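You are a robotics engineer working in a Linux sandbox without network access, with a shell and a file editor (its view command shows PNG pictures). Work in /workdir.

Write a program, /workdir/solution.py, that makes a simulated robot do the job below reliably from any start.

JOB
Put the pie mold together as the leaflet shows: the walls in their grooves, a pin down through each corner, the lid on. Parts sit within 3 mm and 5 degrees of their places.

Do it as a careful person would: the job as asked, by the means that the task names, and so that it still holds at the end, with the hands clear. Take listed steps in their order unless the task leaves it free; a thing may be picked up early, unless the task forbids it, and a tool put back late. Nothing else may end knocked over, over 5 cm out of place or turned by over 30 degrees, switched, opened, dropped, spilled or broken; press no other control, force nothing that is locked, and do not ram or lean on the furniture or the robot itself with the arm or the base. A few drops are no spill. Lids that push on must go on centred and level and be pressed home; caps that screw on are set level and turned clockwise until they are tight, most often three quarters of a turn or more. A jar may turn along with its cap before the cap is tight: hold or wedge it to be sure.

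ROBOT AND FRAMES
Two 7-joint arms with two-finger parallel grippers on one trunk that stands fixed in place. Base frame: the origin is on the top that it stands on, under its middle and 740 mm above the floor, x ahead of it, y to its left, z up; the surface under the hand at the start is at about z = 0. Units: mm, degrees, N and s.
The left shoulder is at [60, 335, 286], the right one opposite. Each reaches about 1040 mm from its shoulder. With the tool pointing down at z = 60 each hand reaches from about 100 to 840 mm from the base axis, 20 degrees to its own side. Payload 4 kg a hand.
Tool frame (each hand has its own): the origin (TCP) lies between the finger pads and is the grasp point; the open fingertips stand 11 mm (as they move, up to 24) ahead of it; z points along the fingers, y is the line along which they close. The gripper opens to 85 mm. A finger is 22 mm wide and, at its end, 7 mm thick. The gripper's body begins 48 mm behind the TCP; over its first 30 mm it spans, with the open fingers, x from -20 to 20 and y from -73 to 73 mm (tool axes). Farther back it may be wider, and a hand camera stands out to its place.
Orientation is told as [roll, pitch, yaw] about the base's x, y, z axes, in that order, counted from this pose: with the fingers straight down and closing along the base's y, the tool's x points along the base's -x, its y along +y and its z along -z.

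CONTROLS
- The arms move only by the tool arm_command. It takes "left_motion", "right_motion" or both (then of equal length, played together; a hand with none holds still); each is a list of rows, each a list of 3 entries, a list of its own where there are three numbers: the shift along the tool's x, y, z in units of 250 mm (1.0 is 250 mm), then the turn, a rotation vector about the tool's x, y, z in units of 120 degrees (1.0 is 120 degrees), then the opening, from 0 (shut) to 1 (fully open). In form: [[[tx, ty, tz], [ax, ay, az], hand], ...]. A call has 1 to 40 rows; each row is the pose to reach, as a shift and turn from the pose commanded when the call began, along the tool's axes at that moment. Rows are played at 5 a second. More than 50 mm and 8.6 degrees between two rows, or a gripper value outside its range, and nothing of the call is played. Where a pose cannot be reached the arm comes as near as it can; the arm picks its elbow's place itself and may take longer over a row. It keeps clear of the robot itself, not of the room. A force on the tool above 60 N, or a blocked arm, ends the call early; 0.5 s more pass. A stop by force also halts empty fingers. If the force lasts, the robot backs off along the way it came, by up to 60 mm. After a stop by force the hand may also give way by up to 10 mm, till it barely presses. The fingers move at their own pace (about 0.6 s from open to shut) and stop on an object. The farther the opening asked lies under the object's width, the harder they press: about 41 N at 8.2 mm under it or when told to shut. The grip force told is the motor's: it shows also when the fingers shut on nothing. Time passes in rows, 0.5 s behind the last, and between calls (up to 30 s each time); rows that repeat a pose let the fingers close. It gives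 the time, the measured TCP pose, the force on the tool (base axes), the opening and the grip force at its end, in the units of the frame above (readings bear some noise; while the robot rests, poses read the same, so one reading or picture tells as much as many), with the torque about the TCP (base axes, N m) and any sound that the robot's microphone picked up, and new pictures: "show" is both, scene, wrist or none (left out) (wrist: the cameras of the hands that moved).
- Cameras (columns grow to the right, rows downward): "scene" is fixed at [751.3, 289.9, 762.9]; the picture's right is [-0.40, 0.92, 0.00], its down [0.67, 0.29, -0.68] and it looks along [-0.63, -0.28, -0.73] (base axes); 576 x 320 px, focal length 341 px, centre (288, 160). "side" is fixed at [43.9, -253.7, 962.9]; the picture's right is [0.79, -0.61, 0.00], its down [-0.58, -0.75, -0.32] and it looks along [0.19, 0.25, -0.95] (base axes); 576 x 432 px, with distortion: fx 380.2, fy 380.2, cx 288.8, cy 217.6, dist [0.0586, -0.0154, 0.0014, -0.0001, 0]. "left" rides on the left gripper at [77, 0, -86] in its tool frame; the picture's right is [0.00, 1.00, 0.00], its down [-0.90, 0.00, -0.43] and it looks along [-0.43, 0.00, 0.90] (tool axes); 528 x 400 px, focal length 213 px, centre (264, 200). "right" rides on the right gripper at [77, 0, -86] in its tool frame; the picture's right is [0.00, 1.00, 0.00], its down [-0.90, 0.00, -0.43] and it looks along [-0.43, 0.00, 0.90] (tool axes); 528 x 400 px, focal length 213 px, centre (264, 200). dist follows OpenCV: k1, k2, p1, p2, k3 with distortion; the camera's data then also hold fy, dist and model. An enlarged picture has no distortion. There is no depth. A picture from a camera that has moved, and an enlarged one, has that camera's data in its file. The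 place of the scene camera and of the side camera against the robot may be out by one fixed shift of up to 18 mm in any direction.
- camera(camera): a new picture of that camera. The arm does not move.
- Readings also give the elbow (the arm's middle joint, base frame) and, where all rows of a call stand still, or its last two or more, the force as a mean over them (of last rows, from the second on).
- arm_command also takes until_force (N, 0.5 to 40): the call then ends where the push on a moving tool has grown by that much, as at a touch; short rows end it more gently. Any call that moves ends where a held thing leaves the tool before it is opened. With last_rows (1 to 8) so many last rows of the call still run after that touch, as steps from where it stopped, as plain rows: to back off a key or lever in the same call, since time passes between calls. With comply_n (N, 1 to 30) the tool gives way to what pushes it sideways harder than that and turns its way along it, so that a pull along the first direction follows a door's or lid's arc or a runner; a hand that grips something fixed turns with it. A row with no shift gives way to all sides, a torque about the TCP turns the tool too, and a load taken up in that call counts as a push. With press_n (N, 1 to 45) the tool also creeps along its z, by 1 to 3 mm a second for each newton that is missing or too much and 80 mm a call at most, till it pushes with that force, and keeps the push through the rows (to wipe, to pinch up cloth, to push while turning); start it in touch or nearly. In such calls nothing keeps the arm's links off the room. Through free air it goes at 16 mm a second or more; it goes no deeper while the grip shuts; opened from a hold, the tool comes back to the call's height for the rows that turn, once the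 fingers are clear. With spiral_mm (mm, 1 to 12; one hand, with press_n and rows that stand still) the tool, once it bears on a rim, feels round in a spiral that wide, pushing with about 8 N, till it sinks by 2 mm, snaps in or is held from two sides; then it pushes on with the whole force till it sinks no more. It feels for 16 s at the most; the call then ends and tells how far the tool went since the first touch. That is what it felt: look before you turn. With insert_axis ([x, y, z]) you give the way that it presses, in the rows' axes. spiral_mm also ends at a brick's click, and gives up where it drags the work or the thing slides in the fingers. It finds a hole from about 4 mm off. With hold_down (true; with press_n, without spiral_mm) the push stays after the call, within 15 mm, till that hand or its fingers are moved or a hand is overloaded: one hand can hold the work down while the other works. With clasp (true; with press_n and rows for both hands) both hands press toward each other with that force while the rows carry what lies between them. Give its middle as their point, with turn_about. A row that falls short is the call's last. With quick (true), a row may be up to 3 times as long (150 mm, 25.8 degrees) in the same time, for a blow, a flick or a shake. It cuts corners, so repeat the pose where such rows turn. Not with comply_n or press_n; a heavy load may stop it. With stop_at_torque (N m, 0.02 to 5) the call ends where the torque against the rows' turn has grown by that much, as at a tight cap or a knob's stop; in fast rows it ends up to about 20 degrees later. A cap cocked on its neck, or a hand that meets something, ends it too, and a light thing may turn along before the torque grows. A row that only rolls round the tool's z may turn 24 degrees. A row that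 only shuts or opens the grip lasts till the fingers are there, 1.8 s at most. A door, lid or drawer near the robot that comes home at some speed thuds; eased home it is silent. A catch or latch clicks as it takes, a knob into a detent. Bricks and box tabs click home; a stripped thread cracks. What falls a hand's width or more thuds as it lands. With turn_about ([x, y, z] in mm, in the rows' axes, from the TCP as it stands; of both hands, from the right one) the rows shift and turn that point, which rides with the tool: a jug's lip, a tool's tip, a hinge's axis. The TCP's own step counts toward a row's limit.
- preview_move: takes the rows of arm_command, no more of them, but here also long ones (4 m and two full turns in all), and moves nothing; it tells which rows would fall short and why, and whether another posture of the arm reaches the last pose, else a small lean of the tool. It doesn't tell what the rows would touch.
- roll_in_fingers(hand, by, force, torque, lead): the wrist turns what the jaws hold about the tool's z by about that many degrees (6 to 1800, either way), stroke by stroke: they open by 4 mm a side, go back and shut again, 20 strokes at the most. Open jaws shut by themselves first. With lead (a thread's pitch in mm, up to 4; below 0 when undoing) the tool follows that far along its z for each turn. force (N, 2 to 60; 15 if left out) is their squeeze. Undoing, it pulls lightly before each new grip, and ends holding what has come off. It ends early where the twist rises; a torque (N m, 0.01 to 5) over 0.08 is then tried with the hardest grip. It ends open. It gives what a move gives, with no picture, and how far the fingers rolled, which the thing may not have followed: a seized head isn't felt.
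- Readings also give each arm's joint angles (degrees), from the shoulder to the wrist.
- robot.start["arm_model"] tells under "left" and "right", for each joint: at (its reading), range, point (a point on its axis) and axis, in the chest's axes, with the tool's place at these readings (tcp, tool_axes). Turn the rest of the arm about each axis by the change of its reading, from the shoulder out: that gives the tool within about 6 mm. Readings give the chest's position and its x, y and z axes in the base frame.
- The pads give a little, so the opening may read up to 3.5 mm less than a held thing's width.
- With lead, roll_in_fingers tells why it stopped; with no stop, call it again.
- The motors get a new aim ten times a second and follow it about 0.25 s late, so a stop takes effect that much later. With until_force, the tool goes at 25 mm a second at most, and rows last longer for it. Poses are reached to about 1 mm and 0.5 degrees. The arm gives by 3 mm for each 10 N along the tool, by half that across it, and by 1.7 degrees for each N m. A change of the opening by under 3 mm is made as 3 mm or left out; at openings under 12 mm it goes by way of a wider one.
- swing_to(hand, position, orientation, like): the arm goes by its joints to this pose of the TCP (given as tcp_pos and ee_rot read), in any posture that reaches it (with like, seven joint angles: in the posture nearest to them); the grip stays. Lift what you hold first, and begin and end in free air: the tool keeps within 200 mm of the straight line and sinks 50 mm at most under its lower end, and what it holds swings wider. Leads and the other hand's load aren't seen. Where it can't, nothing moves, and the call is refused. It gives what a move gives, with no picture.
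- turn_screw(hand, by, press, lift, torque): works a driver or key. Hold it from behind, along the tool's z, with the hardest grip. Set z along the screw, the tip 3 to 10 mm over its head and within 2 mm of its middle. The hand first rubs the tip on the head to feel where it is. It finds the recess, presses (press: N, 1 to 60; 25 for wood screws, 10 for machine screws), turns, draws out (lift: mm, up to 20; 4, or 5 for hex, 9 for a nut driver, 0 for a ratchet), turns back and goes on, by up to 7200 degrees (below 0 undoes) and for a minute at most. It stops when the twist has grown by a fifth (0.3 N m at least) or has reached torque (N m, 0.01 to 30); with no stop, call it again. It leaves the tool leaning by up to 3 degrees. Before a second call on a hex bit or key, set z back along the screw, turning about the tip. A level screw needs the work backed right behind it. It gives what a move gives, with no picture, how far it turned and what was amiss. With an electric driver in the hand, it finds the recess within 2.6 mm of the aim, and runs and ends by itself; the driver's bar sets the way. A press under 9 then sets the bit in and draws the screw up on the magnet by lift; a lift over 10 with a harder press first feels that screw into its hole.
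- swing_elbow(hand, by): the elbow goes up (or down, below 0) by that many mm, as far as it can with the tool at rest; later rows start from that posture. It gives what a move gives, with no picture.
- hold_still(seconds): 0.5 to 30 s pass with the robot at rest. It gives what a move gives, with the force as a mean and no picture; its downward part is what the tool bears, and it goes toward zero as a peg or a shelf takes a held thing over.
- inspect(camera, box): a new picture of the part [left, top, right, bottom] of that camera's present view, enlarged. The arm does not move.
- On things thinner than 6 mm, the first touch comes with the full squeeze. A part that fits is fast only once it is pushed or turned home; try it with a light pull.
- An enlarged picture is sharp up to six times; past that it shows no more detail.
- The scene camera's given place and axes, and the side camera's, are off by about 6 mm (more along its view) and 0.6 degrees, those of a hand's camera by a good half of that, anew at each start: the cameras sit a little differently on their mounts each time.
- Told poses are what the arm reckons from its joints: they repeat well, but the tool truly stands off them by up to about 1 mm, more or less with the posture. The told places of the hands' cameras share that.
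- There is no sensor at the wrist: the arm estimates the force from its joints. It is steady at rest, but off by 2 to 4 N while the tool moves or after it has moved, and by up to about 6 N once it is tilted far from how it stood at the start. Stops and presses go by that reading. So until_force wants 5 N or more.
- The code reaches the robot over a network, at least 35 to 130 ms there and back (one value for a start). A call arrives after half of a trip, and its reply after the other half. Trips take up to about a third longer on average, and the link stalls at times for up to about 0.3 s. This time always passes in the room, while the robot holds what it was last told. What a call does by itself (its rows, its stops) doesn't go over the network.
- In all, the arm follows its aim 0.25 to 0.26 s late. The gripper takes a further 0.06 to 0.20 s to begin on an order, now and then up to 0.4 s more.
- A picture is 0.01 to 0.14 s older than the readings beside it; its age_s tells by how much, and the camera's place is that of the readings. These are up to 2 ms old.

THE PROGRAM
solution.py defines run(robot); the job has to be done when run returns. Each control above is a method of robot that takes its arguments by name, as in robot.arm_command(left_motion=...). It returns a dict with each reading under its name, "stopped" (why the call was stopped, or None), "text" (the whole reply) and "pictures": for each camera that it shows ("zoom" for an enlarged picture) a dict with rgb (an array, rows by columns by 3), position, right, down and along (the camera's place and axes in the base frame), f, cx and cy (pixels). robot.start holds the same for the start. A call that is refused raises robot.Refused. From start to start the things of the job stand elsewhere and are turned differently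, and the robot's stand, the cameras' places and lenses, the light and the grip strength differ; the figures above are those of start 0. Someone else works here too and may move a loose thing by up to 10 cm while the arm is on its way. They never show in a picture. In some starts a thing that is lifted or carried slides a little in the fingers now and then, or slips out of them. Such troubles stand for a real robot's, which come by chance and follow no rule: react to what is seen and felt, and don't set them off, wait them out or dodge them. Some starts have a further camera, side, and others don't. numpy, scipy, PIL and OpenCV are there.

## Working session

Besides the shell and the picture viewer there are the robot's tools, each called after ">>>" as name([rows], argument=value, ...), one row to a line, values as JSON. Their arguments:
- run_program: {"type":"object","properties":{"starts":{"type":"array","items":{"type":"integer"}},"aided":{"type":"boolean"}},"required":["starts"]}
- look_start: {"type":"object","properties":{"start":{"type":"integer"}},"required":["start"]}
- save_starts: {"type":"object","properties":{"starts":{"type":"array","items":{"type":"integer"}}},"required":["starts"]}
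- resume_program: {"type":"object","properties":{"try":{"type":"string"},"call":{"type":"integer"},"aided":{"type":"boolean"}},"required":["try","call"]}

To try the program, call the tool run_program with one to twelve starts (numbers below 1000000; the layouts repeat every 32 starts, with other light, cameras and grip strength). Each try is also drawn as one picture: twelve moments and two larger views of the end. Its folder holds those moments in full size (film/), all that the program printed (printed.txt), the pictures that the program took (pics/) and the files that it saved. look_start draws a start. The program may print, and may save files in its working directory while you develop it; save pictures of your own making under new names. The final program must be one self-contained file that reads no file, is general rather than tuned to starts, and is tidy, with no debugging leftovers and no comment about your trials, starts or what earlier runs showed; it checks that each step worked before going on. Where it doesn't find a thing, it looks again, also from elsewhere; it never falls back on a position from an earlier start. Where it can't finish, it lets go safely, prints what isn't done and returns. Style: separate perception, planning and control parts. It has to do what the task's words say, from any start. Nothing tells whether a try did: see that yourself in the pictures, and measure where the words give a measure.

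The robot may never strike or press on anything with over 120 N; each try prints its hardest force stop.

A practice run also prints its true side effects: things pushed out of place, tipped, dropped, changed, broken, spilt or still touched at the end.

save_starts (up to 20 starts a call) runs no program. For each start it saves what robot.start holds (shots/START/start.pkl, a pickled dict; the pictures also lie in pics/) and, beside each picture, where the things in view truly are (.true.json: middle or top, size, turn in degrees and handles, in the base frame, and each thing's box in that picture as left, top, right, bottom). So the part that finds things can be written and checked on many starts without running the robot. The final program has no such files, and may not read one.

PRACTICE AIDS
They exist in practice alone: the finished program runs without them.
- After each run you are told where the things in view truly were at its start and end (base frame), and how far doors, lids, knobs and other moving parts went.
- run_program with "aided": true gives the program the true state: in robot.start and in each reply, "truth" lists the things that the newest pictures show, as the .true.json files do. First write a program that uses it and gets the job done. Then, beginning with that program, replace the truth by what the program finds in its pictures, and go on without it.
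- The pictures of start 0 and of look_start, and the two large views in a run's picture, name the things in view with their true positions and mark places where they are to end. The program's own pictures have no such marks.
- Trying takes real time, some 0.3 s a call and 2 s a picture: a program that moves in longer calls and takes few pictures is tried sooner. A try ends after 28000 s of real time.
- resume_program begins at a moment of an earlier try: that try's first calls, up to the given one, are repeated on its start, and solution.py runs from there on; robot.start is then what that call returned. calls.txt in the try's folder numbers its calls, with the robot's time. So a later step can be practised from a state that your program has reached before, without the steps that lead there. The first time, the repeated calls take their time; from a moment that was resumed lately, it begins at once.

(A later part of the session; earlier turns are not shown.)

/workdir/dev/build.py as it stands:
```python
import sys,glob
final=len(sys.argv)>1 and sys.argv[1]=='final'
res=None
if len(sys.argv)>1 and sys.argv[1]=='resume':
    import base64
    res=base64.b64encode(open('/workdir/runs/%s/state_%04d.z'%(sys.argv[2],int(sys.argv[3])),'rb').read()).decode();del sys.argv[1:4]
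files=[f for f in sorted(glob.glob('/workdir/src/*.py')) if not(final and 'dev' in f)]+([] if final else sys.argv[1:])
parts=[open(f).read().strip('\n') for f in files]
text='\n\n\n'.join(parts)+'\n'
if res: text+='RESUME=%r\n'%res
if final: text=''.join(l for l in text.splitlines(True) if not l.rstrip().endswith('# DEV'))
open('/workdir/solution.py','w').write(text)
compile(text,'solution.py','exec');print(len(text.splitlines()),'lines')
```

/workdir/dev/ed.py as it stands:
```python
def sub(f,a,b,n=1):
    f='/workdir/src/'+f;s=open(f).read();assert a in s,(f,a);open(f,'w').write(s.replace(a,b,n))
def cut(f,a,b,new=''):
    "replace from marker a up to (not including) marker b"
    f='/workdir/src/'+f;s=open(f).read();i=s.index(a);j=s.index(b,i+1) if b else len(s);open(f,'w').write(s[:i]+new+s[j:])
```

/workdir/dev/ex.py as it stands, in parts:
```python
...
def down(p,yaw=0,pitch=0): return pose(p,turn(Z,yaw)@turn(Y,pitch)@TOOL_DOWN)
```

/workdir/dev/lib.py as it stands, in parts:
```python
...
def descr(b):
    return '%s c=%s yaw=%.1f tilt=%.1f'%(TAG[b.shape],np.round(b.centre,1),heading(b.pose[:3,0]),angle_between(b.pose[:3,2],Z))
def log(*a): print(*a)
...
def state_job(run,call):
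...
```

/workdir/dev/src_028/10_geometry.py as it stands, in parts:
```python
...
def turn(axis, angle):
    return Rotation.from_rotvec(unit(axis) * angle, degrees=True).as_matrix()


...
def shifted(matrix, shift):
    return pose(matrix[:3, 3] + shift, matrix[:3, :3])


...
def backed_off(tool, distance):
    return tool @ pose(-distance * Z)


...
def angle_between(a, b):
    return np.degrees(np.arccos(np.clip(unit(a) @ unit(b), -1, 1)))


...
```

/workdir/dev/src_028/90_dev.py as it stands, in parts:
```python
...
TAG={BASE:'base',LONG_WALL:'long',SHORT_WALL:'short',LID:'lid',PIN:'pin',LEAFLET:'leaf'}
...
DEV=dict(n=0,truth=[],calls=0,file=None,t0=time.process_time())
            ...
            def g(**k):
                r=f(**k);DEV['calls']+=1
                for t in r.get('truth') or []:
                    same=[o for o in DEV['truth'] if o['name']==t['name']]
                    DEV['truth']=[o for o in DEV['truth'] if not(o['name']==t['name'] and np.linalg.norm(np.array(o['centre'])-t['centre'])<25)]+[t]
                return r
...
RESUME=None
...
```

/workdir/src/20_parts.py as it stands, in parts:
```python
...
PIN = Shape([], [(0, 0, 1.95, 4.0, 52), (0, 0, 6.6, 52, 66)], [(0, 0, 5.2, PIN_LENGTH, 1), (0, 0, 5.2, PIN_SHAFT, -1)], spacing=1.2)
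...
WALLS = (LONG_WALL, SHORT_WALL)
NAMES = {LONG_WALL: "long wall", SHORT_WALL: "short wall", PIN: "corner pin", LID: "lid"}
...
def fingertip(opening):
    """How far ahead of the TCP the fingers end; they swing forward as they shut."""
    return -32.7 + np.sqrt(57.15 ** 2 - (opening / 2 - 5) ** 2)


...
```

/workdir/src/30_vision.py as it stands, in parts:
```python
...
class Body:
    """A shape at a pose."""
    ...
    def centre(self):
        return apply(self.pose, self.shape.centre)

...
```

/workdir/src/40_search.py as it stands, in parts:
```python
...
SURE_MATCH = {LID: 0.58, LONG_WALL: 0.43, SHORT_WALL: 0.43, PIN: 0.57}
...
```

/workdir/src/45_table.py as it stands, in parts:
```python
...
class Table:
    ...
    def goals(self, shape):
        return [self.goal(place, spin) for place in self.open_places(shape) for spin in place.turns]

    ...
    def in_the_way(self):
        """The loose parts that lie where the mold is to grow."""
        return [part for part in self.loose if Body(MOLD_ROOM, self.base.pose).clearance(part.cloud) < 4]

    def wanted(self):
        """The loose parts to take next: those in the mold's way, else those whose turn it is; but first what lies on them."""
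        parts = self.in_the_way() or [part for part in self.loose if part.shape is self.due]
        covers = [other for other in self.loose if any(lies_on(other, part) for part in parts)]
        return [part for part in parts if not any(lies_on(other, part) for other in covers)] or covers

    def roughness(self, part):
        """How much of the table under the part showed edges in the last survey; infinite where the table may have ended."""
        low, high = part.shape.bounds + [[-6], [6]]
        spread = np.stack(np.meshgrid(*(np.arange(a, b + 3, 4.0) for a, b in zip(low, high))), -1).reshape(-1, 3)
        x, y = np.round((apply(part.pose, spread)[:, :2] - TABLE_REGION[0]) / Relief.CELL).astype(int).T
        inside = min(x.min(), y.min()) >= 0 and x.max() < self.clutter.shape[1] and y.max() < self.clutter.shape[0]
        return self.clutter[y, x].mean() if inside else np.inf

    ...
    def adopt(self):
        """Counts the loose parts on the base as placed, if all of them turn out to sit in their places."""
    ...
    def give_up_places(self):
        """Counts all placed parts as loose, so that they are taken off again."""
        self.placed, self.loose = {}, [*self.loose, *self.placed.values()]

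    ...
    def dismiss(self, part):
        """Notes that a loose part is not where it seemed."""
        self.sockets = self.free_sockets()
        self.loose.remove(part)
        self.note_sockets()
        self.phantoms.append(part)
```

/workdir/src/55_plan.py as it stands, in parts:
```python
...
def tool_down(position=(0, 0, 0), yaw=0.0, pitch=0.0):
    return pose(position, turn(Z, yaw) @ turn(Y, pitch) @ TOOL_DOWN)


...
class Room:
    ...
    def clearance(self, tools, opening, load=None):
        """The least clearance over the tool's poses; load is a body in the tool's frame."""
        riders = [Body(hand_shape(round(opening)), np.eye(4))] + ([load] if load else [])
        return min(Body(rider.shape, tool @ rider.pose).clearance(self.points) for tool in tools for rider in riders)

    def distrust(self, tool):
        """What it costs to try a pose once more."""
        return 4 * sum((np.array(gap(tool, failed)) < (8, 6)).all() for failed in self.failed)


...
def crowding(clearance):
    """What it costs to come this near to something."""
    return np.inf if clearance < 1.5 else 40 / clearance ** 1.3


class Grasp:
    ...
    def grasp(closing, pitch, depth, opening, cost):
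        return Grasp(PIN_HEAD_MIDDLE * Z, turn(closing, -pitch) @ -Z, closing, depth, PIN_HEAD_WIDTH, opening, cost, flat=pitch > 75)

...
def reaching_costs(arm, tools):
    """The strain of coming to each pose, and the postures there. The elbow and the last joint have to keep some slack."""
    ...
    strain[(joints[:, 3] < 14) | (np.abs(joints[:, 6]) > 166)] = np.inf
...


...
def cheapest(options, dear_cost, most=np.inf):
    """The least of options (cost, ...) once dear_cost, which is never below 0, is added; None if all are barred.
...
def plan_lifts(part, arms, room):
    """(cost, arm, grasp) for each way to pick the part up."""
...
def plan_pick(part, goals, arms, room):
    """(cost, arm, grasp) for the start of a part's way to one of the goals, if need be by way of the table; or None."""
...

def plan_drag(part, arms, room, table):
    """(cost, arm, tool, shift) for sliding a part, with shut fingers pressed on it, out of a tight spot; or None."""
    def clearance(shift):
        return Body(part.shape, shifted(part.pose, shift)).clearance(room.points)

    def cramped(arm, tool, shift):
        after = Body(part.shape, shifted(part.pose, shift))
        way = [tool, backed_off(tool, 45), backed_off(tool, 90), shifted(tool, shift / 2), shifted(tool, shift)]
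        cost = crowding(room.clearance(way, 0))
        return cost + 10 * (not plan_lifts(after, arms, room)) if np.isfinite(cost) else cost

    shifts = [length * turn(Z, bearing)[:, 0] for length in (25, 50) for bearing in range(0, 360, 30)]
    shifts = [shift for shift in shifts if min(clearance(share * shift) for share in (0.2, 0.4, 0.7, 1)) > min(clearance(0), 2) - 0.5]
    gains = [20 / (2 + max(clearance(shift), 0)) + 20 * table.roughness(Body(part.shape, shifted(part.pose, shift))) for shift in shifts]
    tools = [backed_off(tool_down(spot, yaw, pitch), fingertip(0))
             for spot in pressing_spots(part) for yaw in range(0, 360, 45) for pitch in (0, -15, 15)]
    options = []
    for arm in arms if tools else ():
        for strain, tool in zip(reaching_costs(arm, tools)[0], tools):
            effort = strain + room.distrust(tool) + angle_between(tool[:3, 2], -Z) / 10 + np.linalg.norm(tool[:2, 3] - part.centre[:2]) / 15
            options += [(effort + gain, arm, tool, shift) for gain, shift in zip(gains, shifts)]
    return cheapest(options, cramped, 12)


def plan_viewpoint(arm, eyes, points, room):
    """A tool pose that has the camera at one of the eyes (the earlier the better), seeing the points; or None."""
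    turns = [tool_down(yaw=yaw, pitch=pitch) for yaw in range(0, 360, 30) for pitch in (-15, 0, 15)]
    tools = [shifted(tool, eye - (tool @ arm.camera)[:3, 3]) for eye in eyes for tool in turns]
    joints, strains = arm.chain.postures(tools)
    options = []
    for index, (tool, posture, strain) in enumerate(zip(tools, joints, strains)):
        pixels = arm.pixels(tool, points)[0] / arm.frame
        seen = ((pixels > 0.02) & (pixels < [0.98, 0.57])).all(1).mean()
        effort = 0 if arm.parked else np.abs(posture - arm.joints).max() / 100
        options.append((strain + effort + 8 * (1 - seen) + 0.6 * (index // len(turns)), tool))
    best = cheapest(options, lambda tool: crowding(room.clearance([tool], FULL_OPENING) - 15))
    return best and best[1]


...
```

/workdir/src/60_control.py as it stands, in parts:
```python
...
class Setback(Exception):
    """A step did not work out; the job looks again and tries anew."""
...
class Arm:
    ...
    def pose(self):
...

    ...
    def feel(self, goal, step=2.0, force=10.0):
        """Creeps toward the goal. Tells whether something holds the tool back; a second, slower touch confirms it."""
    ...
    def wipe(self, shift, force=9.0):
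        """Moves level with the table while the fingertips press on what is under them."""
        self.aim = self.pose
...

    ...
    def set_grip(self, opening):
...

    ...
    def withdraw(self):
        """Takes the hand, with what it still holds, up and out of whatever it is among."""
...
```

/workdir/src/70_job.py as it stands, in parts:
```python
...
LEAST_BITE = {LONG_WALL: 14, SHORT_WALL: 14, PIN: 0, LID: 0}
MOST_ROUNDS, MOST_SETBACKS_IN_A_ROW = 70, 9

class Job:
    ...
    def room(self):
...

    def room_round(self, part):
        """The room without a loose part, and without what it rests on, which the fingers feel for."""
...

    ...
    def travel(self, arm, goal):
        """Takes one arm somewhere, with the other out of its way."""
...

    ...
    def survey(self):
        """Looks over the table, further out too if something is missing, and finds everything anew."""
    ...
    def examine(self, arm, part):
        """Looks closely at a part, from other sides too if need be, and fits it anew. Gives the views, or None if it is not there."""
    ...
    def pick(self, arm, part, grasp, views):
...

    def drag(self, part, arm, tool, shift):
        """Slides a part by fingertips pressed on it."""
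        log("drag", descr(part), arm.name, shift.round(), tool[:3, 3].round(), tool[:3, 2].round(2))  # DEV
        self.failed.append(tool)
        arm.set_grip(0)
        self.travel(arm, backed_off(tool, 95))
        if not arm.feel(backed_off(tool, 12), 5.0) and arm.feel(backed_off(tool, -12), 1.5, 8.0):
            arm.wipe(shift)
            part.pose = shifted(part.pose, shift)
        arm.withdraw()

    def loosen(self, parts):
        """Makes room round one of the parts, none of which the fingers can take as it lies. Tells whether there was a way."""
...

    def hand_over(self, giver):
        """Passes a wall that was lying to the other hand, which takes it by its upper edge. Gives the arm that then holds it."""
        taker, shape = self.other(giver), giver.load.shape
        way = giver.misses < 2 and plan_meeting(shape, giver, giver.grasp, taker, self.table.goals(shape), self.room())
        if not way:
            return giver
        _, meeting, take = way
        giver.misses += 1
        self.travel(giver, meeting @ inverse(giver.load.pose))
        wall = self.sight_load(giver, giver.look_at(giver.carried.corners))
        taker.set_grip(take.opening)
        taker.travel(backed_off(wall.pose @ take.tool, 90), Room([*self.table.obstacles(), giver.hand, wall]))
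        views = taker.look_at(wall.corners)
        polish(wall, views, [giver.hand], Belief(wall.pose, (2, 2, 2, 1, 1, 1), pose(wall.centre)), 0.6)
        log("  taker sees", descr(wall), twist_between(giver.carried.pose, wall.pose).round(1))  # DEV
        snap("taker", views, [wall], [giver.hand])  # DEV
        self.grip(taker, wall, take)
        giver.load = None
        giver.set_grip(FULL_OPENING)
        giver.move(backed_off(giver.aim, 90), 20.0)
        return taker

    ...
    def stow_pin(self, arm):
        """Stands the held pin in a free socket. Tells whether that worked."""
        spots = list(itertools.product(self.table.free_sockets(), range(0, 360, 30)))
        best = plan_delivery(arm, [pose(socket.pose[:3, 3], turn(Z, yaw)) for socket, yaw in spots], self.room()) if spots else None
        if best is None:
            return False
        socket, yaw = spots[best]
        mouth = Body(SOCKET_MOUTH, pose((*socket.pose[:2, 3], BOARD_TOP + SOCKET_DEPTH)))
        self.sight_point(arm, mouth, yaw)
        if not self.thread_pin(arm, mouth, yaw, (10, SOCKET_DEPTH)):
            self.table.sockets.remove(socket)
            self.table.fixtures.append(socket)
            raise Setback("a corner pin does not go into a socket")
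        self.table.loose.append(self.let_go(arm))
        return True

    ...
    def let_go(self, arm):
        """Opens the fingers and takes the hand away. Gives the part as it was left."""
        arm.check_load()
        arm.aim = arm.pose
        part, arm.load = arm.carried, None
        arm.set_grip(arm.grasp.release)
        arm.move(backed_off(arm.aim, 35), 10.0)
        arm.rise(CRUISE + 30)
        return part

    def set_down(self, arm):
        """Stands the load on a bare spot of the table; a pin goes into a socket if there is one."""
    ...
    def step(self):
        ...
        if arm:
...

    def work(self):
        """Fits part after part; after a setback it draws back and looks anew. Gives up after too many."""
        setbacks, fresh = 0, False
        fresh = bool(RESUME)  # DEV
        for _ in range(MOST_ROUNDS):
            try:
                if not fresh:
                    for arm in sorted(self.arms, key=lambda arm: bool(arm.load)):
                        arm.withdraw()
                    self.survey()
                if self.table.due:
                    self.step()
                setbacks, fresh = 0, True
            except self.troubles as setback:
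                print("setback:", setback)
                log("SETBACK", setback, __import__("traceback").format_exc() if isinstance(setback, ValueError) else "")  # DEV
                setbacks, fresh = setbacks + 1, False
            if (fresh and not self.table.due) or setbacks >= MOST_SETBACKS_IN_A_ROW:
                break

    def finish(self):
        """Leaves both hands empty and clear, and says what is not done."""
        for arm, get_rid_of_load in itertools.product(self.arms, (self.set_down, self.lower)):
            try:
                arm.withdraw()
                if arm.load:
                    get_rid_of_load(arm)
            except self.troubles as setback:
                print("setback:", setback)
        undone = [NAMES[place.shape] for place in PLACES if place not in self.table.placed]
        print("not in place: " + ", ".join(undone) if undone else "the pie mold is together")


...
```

```bash
cd /workdir; cat > /tmp/e.py <<'E'
exec(open('/workdir/dev/ed.py').read())
cut('55_plan.py','def plan_drag(','def plan_viewpoint(','''def plan_drag(part, arms, room, table):
    """(cost, arm, tool, shift) for sliding a part, with shut fingers pressed on it, to where it can be taken; or None."""
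    def moved(shift):
        return Body(part.shape, shifted(part.pose, shift))

    def merit(shift):
        passing = min(moved(share * shift).clearance(room.points) for share in (0.2, 0.4, 0.7, 1))
        if passing < min(part.clearance(room.points), 2) - 0.5:
            return np.inf
        return 20 * table.roughness(moved(shift)) + min((lift[0] for lift in plan_lifts(moved(shift), arms, room)), default=np.inf)

    def cramped(arm, tool, shift):
        return crowding(room.clearance([tool, backed_off(tool, 45), backed_off(tool, 90), shifted(tool, shift / 2), shifted(tool, shift)], 0))

    tools = [backed_off(tool_down(spot, yaw, pitch), fingertip(0))
             for spot in pressing_spots(part) for yaw in range(0, 360, 45) for pitch in (0, -15, 15)]
    shifts = [length * turn(Z, bearing)[:, 0] for length in (25, 50) for bearing in range(0, 360, 30)]
    options = []
    for (cost, shift), arm in itertools.product([(merit(shift), shift) for shift in shifts if tools], arms):
        for strain, tool in zip(reaching_costs(arm, tools)[0], tools) if np.isfinite(cost) else ():
            askew = angle_between(tool[:3, 2], -Z) / 10 + np.linalg.norm((tool @ pose(fingertip(0) * Z))[:2, 3] - part.centre[:2]) / 15
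            options.append((cost + strain + askew + room.distrust(tool), arm, tool, shift))
    return cheapest(options, cramped, 12)


''')
cut('70_job.py','    def drag(self','    def hand_over','''    def loosen(self, part):
        """For a part that the fingers cannot take as it lies: slides it clear, or has the mold round it taken apart."""
        way = plan_drag(part, self.arms, self.room_round(part), self.table)
        if way:
            _, arm, tool, shift = way
            log("drag", descr(part), arm.name, shift.round(), tool[:3, 3].round(), tool[:3, 2].round(2))  # DEV
            self.failed.append(tool)
            self.travel(arm, backed_off(tool, 95))
            arm.set_grip(0)
            if not arm.feel(backed_off(tool, 12), 5.0) and arm.feel(backed_off(tool, -12), 1.5, 8.0):
                arm.wipe(shift)
                part.pose = shifted(part.pose, shift)
            arm.withdraw()
        elif self.table.placed and part in self.table.in_the_way():
            self.table.give_up_places()
        else:
            self.table.phantoms.append(part)
            raise Setback(f"a {NAMES[part.shape]} cannot be taken")

    def fetch(self):
        """Picks up a part that is wanted, from the top down. Gives the arm that holds it, or None if it only prepared for that."""
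        table = self.table

        def plan(part):
            return plan_pick(part, table.goals(part.shape) if part.shape is table.due else [], self.arms, self.room_round(part))

        def reluctance(part):
            return 60 * max(SURE_MATCH[part.shape] - part.match, 0) - part.centre[2] * (part in table.in_the_way())

        plans = [(plan(part) or (200, self.arm_at_work, None), part) for part in table.wanted()]
        if not plans:
            table.phantoms = []
            raise Setback(f"no {NAMES[table.due]} is in sight")
        (cost, arm, _), part = min(plans, key=lambda option: option[0][0] + reluctance(option[1]))
        log("fit", descr(part), arm.name, "%.1f" % cost)  # DEV
        views = self.examine(arm, part)
        if not views:
            table.dismiss(part)
            raise Setback(f"a {NAMES[part.shape]} is not where it seemed")
        table.adopt()
        if part not in table.loose:
            return None
        way = plan(part)
        if not way:
            self.loosen(part)
            return None
        self.pick(way[1], part, way[2], views)
        return way[1]

''')
sub('70_job.py','MOST_ROUNDS, MOST_SETBACKS_IN_A_ROW = 70, 9','MOST_IDLE_ROUNDS = 32')
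cut('70_job.py','    def work(self):','    def finish','''    def work(self):
        """Fits part after part; after a setback it draws back and looks anew. Gives up when the mold has long ceased to grow."""
        record, idle_rounds, fresh = 0, 0, False
        fresh = bool(RESUME)  # DEV
        while idle_rounds < MOST_IDLE_ROUNDS and (self.table.due or not fresh):
            try:
                if not fresh:
                    for arm in sorted(self.arms, key=lambda arm: bool(arm.load)):
                        arm.withdraw()
                    self.survey()
                if self.table.due:
                    self.step()
                fresh = True
            except self.troubles as setback:
                print("setback:", setback)
                log("SETBACK", setback, __import__("traceback").format_exc() if isinstance(setback, ValueError) else "")  # DEV
                fresh = False
            idle_rounds = 0 if len(self.table.placed) > record else idle_rounds + (1 if fresh else 2)
            record = max(record, len(self.table.placed))

''')
sub('70_job.py','''        self.table.loose.append(self.let_go(arm))
        return True''','''        self.table.loose.append(self.let_go(arm))
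        return True''')
sub('70_job.py','''        part, arm.load = arm.carried, None
''','''        part, arm.load = arm.carried, None
        part.match = SURE_MATCH[part.shape]
''')
E
python /tmp/e.py; python dev/lint.py; ls runs/028_start130/state_* | tail -4;  ls runs/028_start133/state_* | sed -n 10,18p; cat > /tmp/a.py <<'E'
exec(open('/workdir/dev/lib.py').read())
def show(run,call):
    job,T=state_job(run,call);t=job.table
    print('==',run,call,'placed',len(t.placed),'wanted',[descr(p) for p in t.wanted()])
    for p in t.wanted():
        t0=time.time();w=plan_pick(p,t.goals(p.shape) if p.shape is t.due else [],job.arms,job.room_round(p));print(' pick',w and (round(w[0],1),w[1].name,w[2].flat),round(time.time()-t0,1))
        if not w:
            t0=time.time();w=plan_drag(p,job.arms,job.room_round(p),t);print(' drag',w and (round(w[0],1),w[1].name,w[2][:3,2:].T.round(2),w[3].round()),round(time.time()-t0,1))
show('028_start130',225);show('028_start130',436);show('028_start130',1193);show('028_start133',629);show('028_start133',846);show('028_start134',976)
E
python /tmp/a.py
```

```text
undefined set()
unused ['run', 'persistent_id', 'persistent_load']
attrs {'__dict__', 'STOREY', 'CELL'}
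runs/028_start130/state_0981.z
runs/028_start130/state_1067.z
runs/028_start130/state_1130.z
runs/028_start130/state_1193.z
runs/028_start133/state_0474.z
runs/028_start133/state_0498.z
runs/028_start133/state_0533.z
runs/028_start133/state_0629.z
runs/028_start133/state_0654.z
runs/028_start133/state_0666.z
runs/028_start133/state_0687.z
runs/028_start133/state_0798.z
runs/028_start133/state_0811.z
== 028_start130 225 placed 0 wanted ['long c=[274.6 110.4  16.1] yaw=-107.2 tilt=93.4']
 pick (np.float64(6.3), 'left', True) 1.2
== 028_start130 436 placed 0 wanted ['long c=[275.3 108.8  15.6] yaw=-107.3 tilt=93.8']
 pick (np.float64(5.8), 'right', True) 1.1
== 028_start130 1193 placed 1 wanted ['long c=[415.7  68.8  10.5] yaw=-91.9 tilt=88.3']
 pick None 0.4
 drag (np.float64(5.4), 'left', array([[  0.  ,   0.  ,  -1.  ],
       [415.67,  68.78,  39.13]]), array([-50.,   0.,   0.])) 7.8
== 028_start133 629 placed 0 wanted ['pin c=[220.8 109.7  15.1] yaw=51.3 tilt=88.2', 'short c=[221.1 199.6  37.3] yaw=-11.1 tilt=0.3', 'pin c=[232.2  30.   54.9] yaw=-41.2 tilt=0.8']
 pick None 0.3
 drag None 2.9
 pick (np.float64(16.9), 'right', False) 1.2
 pick (np.float64(21.9), 'left', False) 0.2
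== 028_start133 846 placed 0 wanted ['short c=[215.1 165.5  13.9] yaw=-8.4 tilt=90.7']
 pick None 0.7
 drag (np.float64(33.6), 'right', array([[  0.  ,   0.  ,  -1.  ],
       [217.12, 179.41,  33.9 ]]), array([-25.,  43.,   0.])) 3.5
== 028_start134 976 placed 0 wanted ['pin c=[236.  111.3  15. ] yaw=-132.8 tilt=90.5']
 pick (np.float64(19.2), 'left', True) 0.2
```

```bash
cd /workdir; cat > dev/x_drag.py <<'E'
def _work(self):
    self.survey();t=self.table
    for part in [p for p in t.loose if p.shape in WALLS and p.lean>45][:1]:
        for k in range(2):
            if not self.examine(self.arm_at_work,part): print('not seen');break
            before=part.centre
            try: self.loosen(part)
            except Setback as e: print(e);break
            print('drag',TAG[part.shape],round(part.lean),before.round(),'->',part.centre.round())
        print(bool(self.examine(self.arm_at_work,part)),descr(part))
    t.wanted=lambda:[p for p in t.loose if p.shape is PIN]
    arm=self.fetch();self.stow_pin=lambda arm:False;self.set_down(arm);del self.stow_pin
    self.survey()
    t.wanted=lambda:[p for p in t.loose if p.shape is PIN and p.lean>45]
    print([descr(p) for p in t.wanted()])
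    real=pin_grasps
    globals()['pin_grasps']=lambda pin:[g for g in real(pin) if g.flat]
    arm=self.fetch();globals()['pin_grasps']=real
    self.set_down(arm);print([descr(p) for p in t.wanted()])
    arm=self.fetch();print('flat',arm.grasp.flat);self.set_down(arm)
Job.work=_work
E
python dev/build.py dev/x_drag.py
```

```text
2498 lines
```

>>> run_program(starts=[130,133,135,140], aided=true)

```text
start 130: the program crashed; ended at 387 s after 217 calls; force stops 0; side effects: none; picture: runs/029_start130/film.png
truly, at the start (base frame, mm): pie mold base middle [269.0, 94.0, 4.0], turned -105.0 degrees; long mold wall middle [295.0, 304.0, 41.0], turned 0.0 degrees; short mold wall middle [252.0, -291.0, 7.0], turned 14.0 degrees; long mold wall middle [325.0, 440.0, 38.0], turned 119.0 degrees; short mold wall middle [80.0, -183.0, 33.0], turned -16.0 degrees; corner pin middle [226.0, 241.0, 42.0], turned -90.0 degrees; corner pin middle [291.0, 241.0, 42.0], turned -90.0 degrees; corner pin middle [211.0, -79.0, 42.0], turned -90.0 degrees; corner pin middle [276.0, -79.0, 42.0], turned -90.0 degrees; pie mold lid middle [357.0, -155.0, 24.0], turned -90.0 degrees; leaflet middle [537.0, -28.0, 133.0], turned -92.0 degrees; mold parts board middle [295.0, -150.0, 17.0], turned -90.0 degrees; mold parts board middle [295.0, 310.0, 17.0], turned -90.0 degrees
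truly, at the end (base frame, mm): pie mold base middle [269.0, 94.0, 4.0], turned -105.0 degrees; long mold wall middle [295.0, 304.0, 41.0], turned 0.0 degrees; short mold wall middle [231.0, -311.0, 7.0], turned 12.0 degrees; long mold wall middle [325.0, 440.0, 38.0], turned 119.0 degrees; short mold wall middle [80.0, -183.0, 33.0], turned -16.0 degrees; corner pin middle [226.0, 241.0, 42.0], turned -90.0 degrees; corner pin middle [291.0, 241.0, 42.0], turned -90.0 degrees; corner pin middle [211.0, -79.0, 42.0], turned -90.0 degrees; corner pin middle [418.0, 26.0, 7.0], turned -178.0 degrees; pie mold lid middle [357.0, -155.0, 24.0], turned -90.0 degrees; leaflet middle [537.0, -28.0, 133.0], turned -92.0 degrees; mold parts board middle [295.0, -150.0, 17.0], turned -90.0 degrees; mold parts board middle [295.0, 310.0, 17.0], turned -90.0 degrees
drag short 80 [ 252. -292.    7.] -> [ 209. -317.    7.]
drag short 79 [ 212. -318.    7.] -> [ 234. -306.    7.]
True short 0.68 [ 231.2 -310.9    6.4] yaw=-167.8 lean=79.3 <[ 0.2  0.1 -0.6] 0 t80>
['pin 0.75 [431.7  23.8   6.5] yaw=82.3 lean=88.7 <[-0.3 -1.2 -0.5] 0 t90>']
Traceback (most recent call last):
  File "solution.py", line 2392, in run
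    job.work()
    ~~~~~~~~^^
  File "solution.py", line 2496, in _work
    self.set_down(arm);print([descr(p) for p in t.wanted()])
    ~~~~~~~~~~~~~^^^^^
  File "solution.py", line 2300, in set_down
    if arm.load.shape is PIN and not arm.grasp.flat and self.stow_pin(arm):
       ^^^^^^^^
AttributeError: 'NoneType' object has no attribute 'load'

start 133: the program crashed; ended at 351 s after 212 calls; force stops 0; side effects: none; picture: runs/029_start133/film.png
truly, at the start (base frame, mm): pie mold base middle [205.0, 121.0, 4.0], turned -101.0 degrees; long mold wall middle [292.0, 222.0, 33.0], turned -6.0 degrees; short mold wall middle [72.0, -162.0, 33.0], turned -156.0 degrees; long mold wall middle [235.0, 511.0, 12.0], turned -24.0 degrees; short mold wall middle [272.0, -237.0, 33.0], turned 6.0 degrees; corner pin middle [176.0, 290.0, 42.0], turned -90.0 degrees; corner pin middle [241.0, 291.0, 42.0], turned -90.0 degrees; corner pin middle [161.0, -29.0, 42.0], turned -90.0 degrees; corner pin middle [226.0, -29.0, 42.0], turned -90.0 degrees; pie mold lid middle [307.0, -105.0, 24.0], turned -90.0 degrees; leaflet middle [495.0, 130.0, 133.0], turned -90.0 degrees; sweet bun middle [807.0, 159.0, 286.0]; chocolate cookie middle [794.0, 179.0, 119.0], turned -96.0 degrees; cherry cookie middle [800.0, 89.0, 119.0], turned -78.0 degrees; mold parts board middle [245.0, -100.0, 17.0], turned -90.0 degrees; mold parts board middle [245.0, 360.0, 17.0], turned -90.0 degrees
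truly, at the end (base frame, mm): pie mold base middle [205.0, 121.0, 4.0], turned -101.0 degrees; long mold wall middle [292.0, 224.0, 33.0], turned -6.0 degrees; short mold wall middle [72.0, -162.0, 33.0], turned -156.0 degrees; long mold wall middle [257.0, 478.0, 13.0], turned -20.0 degrees; short mold wall middle [272.0, -237.0, 33.0], turned 6.0 degrees; corner pin middle [177.0, 287.0, 42.0], turned -91.0 degrees; corner pin middle [241.0, 287.0, 42.0], turned -91.0 degrees; corner pin middle [161.0, -29.0, 42.0], turned -90.0 degrees; corner pin middle [300.0, 146.0, 7.0], turned -151.0 degrees; pie mold lid middle [307.0, -105.0, 24.0], turned -90.0 degrees; leaflet middle [495.0, 130.0, 133.0], turned -90.0 degrees; mold parts board middle [245.0, -100.0, 17.0], turned -90.0 degrees; mold parts board middle [246.0, 356.0, 17.0], turned -91.0 degrees
drag long 95 [236. 510.  12.] -> [248. 489.  12.]
drag long 100 [247. 493.  13.] -> [260. 471.  13.]
True long 0.64 [256.8 477.5  12.9] yaw=160.2 lean=99.9 <[-0.2 -0.5 -0.1] 0 t100>
['pin 0.76 [302.3 196.6   4.2] yaw=-61.6 lean=82.6 <[ 1.3  0.6 -2.8] 0 t90>']
Traceback (most recent call last):
  File "solution.py", line 2392, in run
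    job.work()
    ~~~~~~~~^^
  File "solution.py", line 2496, in _work
    self.set_down(arm);print([descr(p) for p in t.wanted()])
    ~~~~~~~~~~~~~^^^^^
  File "solution.py", line 2300, in set_down
    if arm.load.shape is PIN and not arm.grasp.flat and self.stow_pin(arm):
       ^^^^^^^^
AttributeError: 'NoneType' object has no attribute 'load'

start 135: the program crashed; ended at 490 s after 280 calls; force stops 0; side effects: none; picture: runs/029_start135/film.png
truly, at the start (base frame, mm): pie mold base middle [236.0, 80.0, 4.0], turned -106.0 degrees; long mold wall middle [330.0, 184.0, 33.0], turned 4.0 degrees; short mold wall middle [180.0, -251.0, 33.0], turned -51.0 degrees; long mold wall middle [258.0, 468.0, 10.0], turned -170.0 degrees; short mold wall middle [270.0, -281.0, 37.0], turned 109.0 degrees; corner pin middle [226.0, 240.0, 42.0], turned -90.0 degrees; corner pin middle [291.0, 241.0, 42.0], turned -90.0 degrees; corner pin middle [211.0, -79.0, 42.0], turned -90.0 degrees; corner pin middle [276.0, -79.0, 42.0], turned -90.0 degrees; pie mold lid middle [371.0, -182.0, 24.0], turned 109.0 degrees; leaflet middle [545.0, 80.0, 133.0], turned -90.0 degrees; sweet bun middle [857.0, 109.0, 286.0]; chocolate cookie middle [844.0, 129.0, 119.0], turned -96.0 degrees; cherry cookie middle [850.0, 39.0, 119.0], turned -78.0 degrees; chip cookie middle [857.0, -50.0, 119.0], turned -83.0 degrees; mold parts board middle [295.0, 310.0, 17.0], turned -90.0 degrees
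truly, at the end (base frame, mm): pie mold base middle [236.0, 80.0, 4.0], turned -106.0 degrees; long mold wall middle [330.0, 184.0, 33.0], turned 4.0 degrees; short mold wall middle [180.0, -251.0, 33.0], turned -51.0 degrees; long mold wall middle [253.0, 462.0, 11.0], turned -170.0 degrees; short mold wall middle [270.0, -281.0, 37.0], turned 109.0 degrees; corner pin middle [226.0, 240.0, 42.0], turned -90.0 degrees; corner pin middle [291.0, 241.0, 42.0], turned -90.0 degrees; corner pin middle [211.0, -79.0, 42.0], turned -90.0 degrees; corner pin middle [349.0, 69.0, 7.0], turned -135.0 degrees; pie mold lid middle [371.0, -182.0, 24.0], turned 109.0 degrees; leaflet middle [545.0, 80.0, 133.0], turned -90.0 degrees; mold parts board middle [295.0, -150.0, 17.0], turned -90.0 degrees; mold parts board middle [295.0, 310.0, 17.0], turned -90.0 degrees; cherry cookie middle [850.0, 39.0, 119.0], turned -78.0 degrees; chip cookie middle [857.0, -50.0, 119.0], turned -83.0 degrees; chocolate cookie middle [844.0, 129.0, 119.0], turned -96.0 degrees
drag long 90 [258. 468.  10.] -> [245. 447.  10.]
drag long 79 [255. 461.  14.] -> [243. 439.  14.]
True long 0.46 [252.6 464.1  13.2] yaw=-169.9 lean=103.3 <[-0.4  2.1  2.2] -180 t71>
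['pin 0.61 [332.7 -15.4   4.6] yaw=90.3 lean=82.5 <[ 0.7  0.6 -2.4] 0 t90>']
['pin 0.57 [350.2  69.9   6.1] yaw=45.7 lean=90.0 <[ 1.2  0.9 -0.9] 0 t90>']
Traceback (most recent call last):
  File "solution.py", line 2392, in run
    job.work()
    ~~~~~~~~^^
  File "solution.py", line 2497, in _work
    arm=self.fetch();print('flat',arm.grasp.flat);self.set_down(arm)
  File "solution.py", line 2163, in fetch
    self.pick(way[1], part, way[2], views)
    ~~~~~~~~~^^^^^^^^^^^^^^^^^^^^^^^^^^^^^
  File "solution.py", line 2106, in pick
    raise Setback(f"a {NAMES[part.shape]} has moved")
<run_path>.Setback: a corner pin has moved

start 140: the program crashed; ended at 389 s after 227 calls; force stops 0; side effects: none; picture: runs/029_start140/film.png
truly, at the start (base frame, mm): pie mold base middle [248.0, 96.0, 4.0], turned -87.0 degrees; long mold wall middle [295.0, 304.0, 41.0], turned 0.0 degrees; short mold wall middle [245.0, -156.0, 41.0], turned 0.0 degrees; long mold wall middle [340.0, 466.0, 8.0], turned -19.0 degrees; short mold wall middle [130.0, -155.0, 33.0], turned -79.0 degrees; corner pin middle [226.0, 241.0, 42.0], turned -90.0 degrees; corner pin middle [291.0, 241.0, 42.0], turned -90.0 degrees; corner pin middle [211.0, -79.0, 42.0], turned -90.0 degrees; corner pin middle [276.0, -79.0, 42.0], turned -90.0 degrees; pie mold lid middle [357.0, -155.0, 24.0], turned -90.0 degrees; leaflet middle [528.0, 80.0, 133.0], turned -89.0 degrees; mold parts board middle [295.0, 310.0, 17.0], turned -90.0 degrees; mold parts board middle [295.0, -150.0, 17.0], turned -90.0 degrees; sweet bun middle [857.0, 109.0, 286.0]
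truly, at the end (base frame, mm): pie mold base middle [248.0, 96.0, 4.0], turned -87.0 degrees; long mold wall middle [296.0, 294.0, 41.0], turned -4.0 degrees; short mold wall middle [245.0, -156.0, 41.0], turned 0.0 degrees; long mold wall middle [311.0, 432.0, 8.0], turned -4.0 degrees; short mold wall middle [130.0, -155.0, 33.0], turned -79.0 degrees; corner pin middle [223.0, 236.0, 42.0], turned -95.0 degrees; corner pin middle [288.0, 231.0, 42.0], turned -94.0 degrees; corner pin middle [211.0, -79.0, 42.0], turned -90.0 degrees; corner pin middle [309.0, 41.0, 7.0], turned -159.0 degrees; pie mold lid middle [357.0, -155.0, 24.0], turned -90.0 degrees; leaflet middle [528.0, 80.0, 133.0], turned -89.0 degrees; mold parts board middle [295.0, -150.0, 17.0], turned -90.0 degrees; mold parts board middle [296.0, 299.0, 17.0], turned -94.0 degrees
drag long 93 [340. 466.   8.] -> [365. 423.   8.]
drag long 93 [357. 431.   7.] -> [307. 431.   7.]
True long 0.64 [311.8 432.8   7.6] yaw=175.9 lean=93.7 <[ 0.8  0.8 -0.4] -0 t94>
['pin 1.00 [293.5  48.5  10.9] yaw=131.0 lean=97.4 <[-0.5 -0.5 -0.1] 0 t97>']
Traceback (most recent call last):
  File "solution.py", line 2392, in run
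    job.work()
    ~~~~~~~~^^
  File "solution.py", line 2496, in _work
    self.set_down(arm);print([descr(p) for p in t.wanted()])
    ~~~~~~~~~~~~~^^^^^
  File "solution.py", line 2300, in set_down
    if arm.load.shape is PIN and not arm.grasp.flat and self.stow_pin(arm):
       ^^^^^^^^
AttributeError: 'NoneType' object has no attribute 'load'
```

```bash
cd /workdir; ls; wc -l src/*.py; ls runs | tail -20; df -h . | tail -1
```

```text
dev
pics
runs
shots
solution.py
src
start0
    10 src/00_head.py
   209 src/10_geometry.py
   125 src/20_parts.py
   244 src/30_vision.py
   409 src/40_search.py
   206 src/45_table.py
    63 src/50_arm.py
   336 src/55_plan.py
   284 src/60_control.py
   491 src/70_job.py
    80 src/90_dev.py
  2457 total
027_start104
027_start105
027_start106
027_start107
027_start108
027_start109
027_start115
027_start99
028_start128
028_start129
028_start130
028_start131
028_start132
028_start133
028_start134
028_start135
029_start130
029_start133
029_start135
029_start140
/dev/vda        252G   13G   69G  16% /
```

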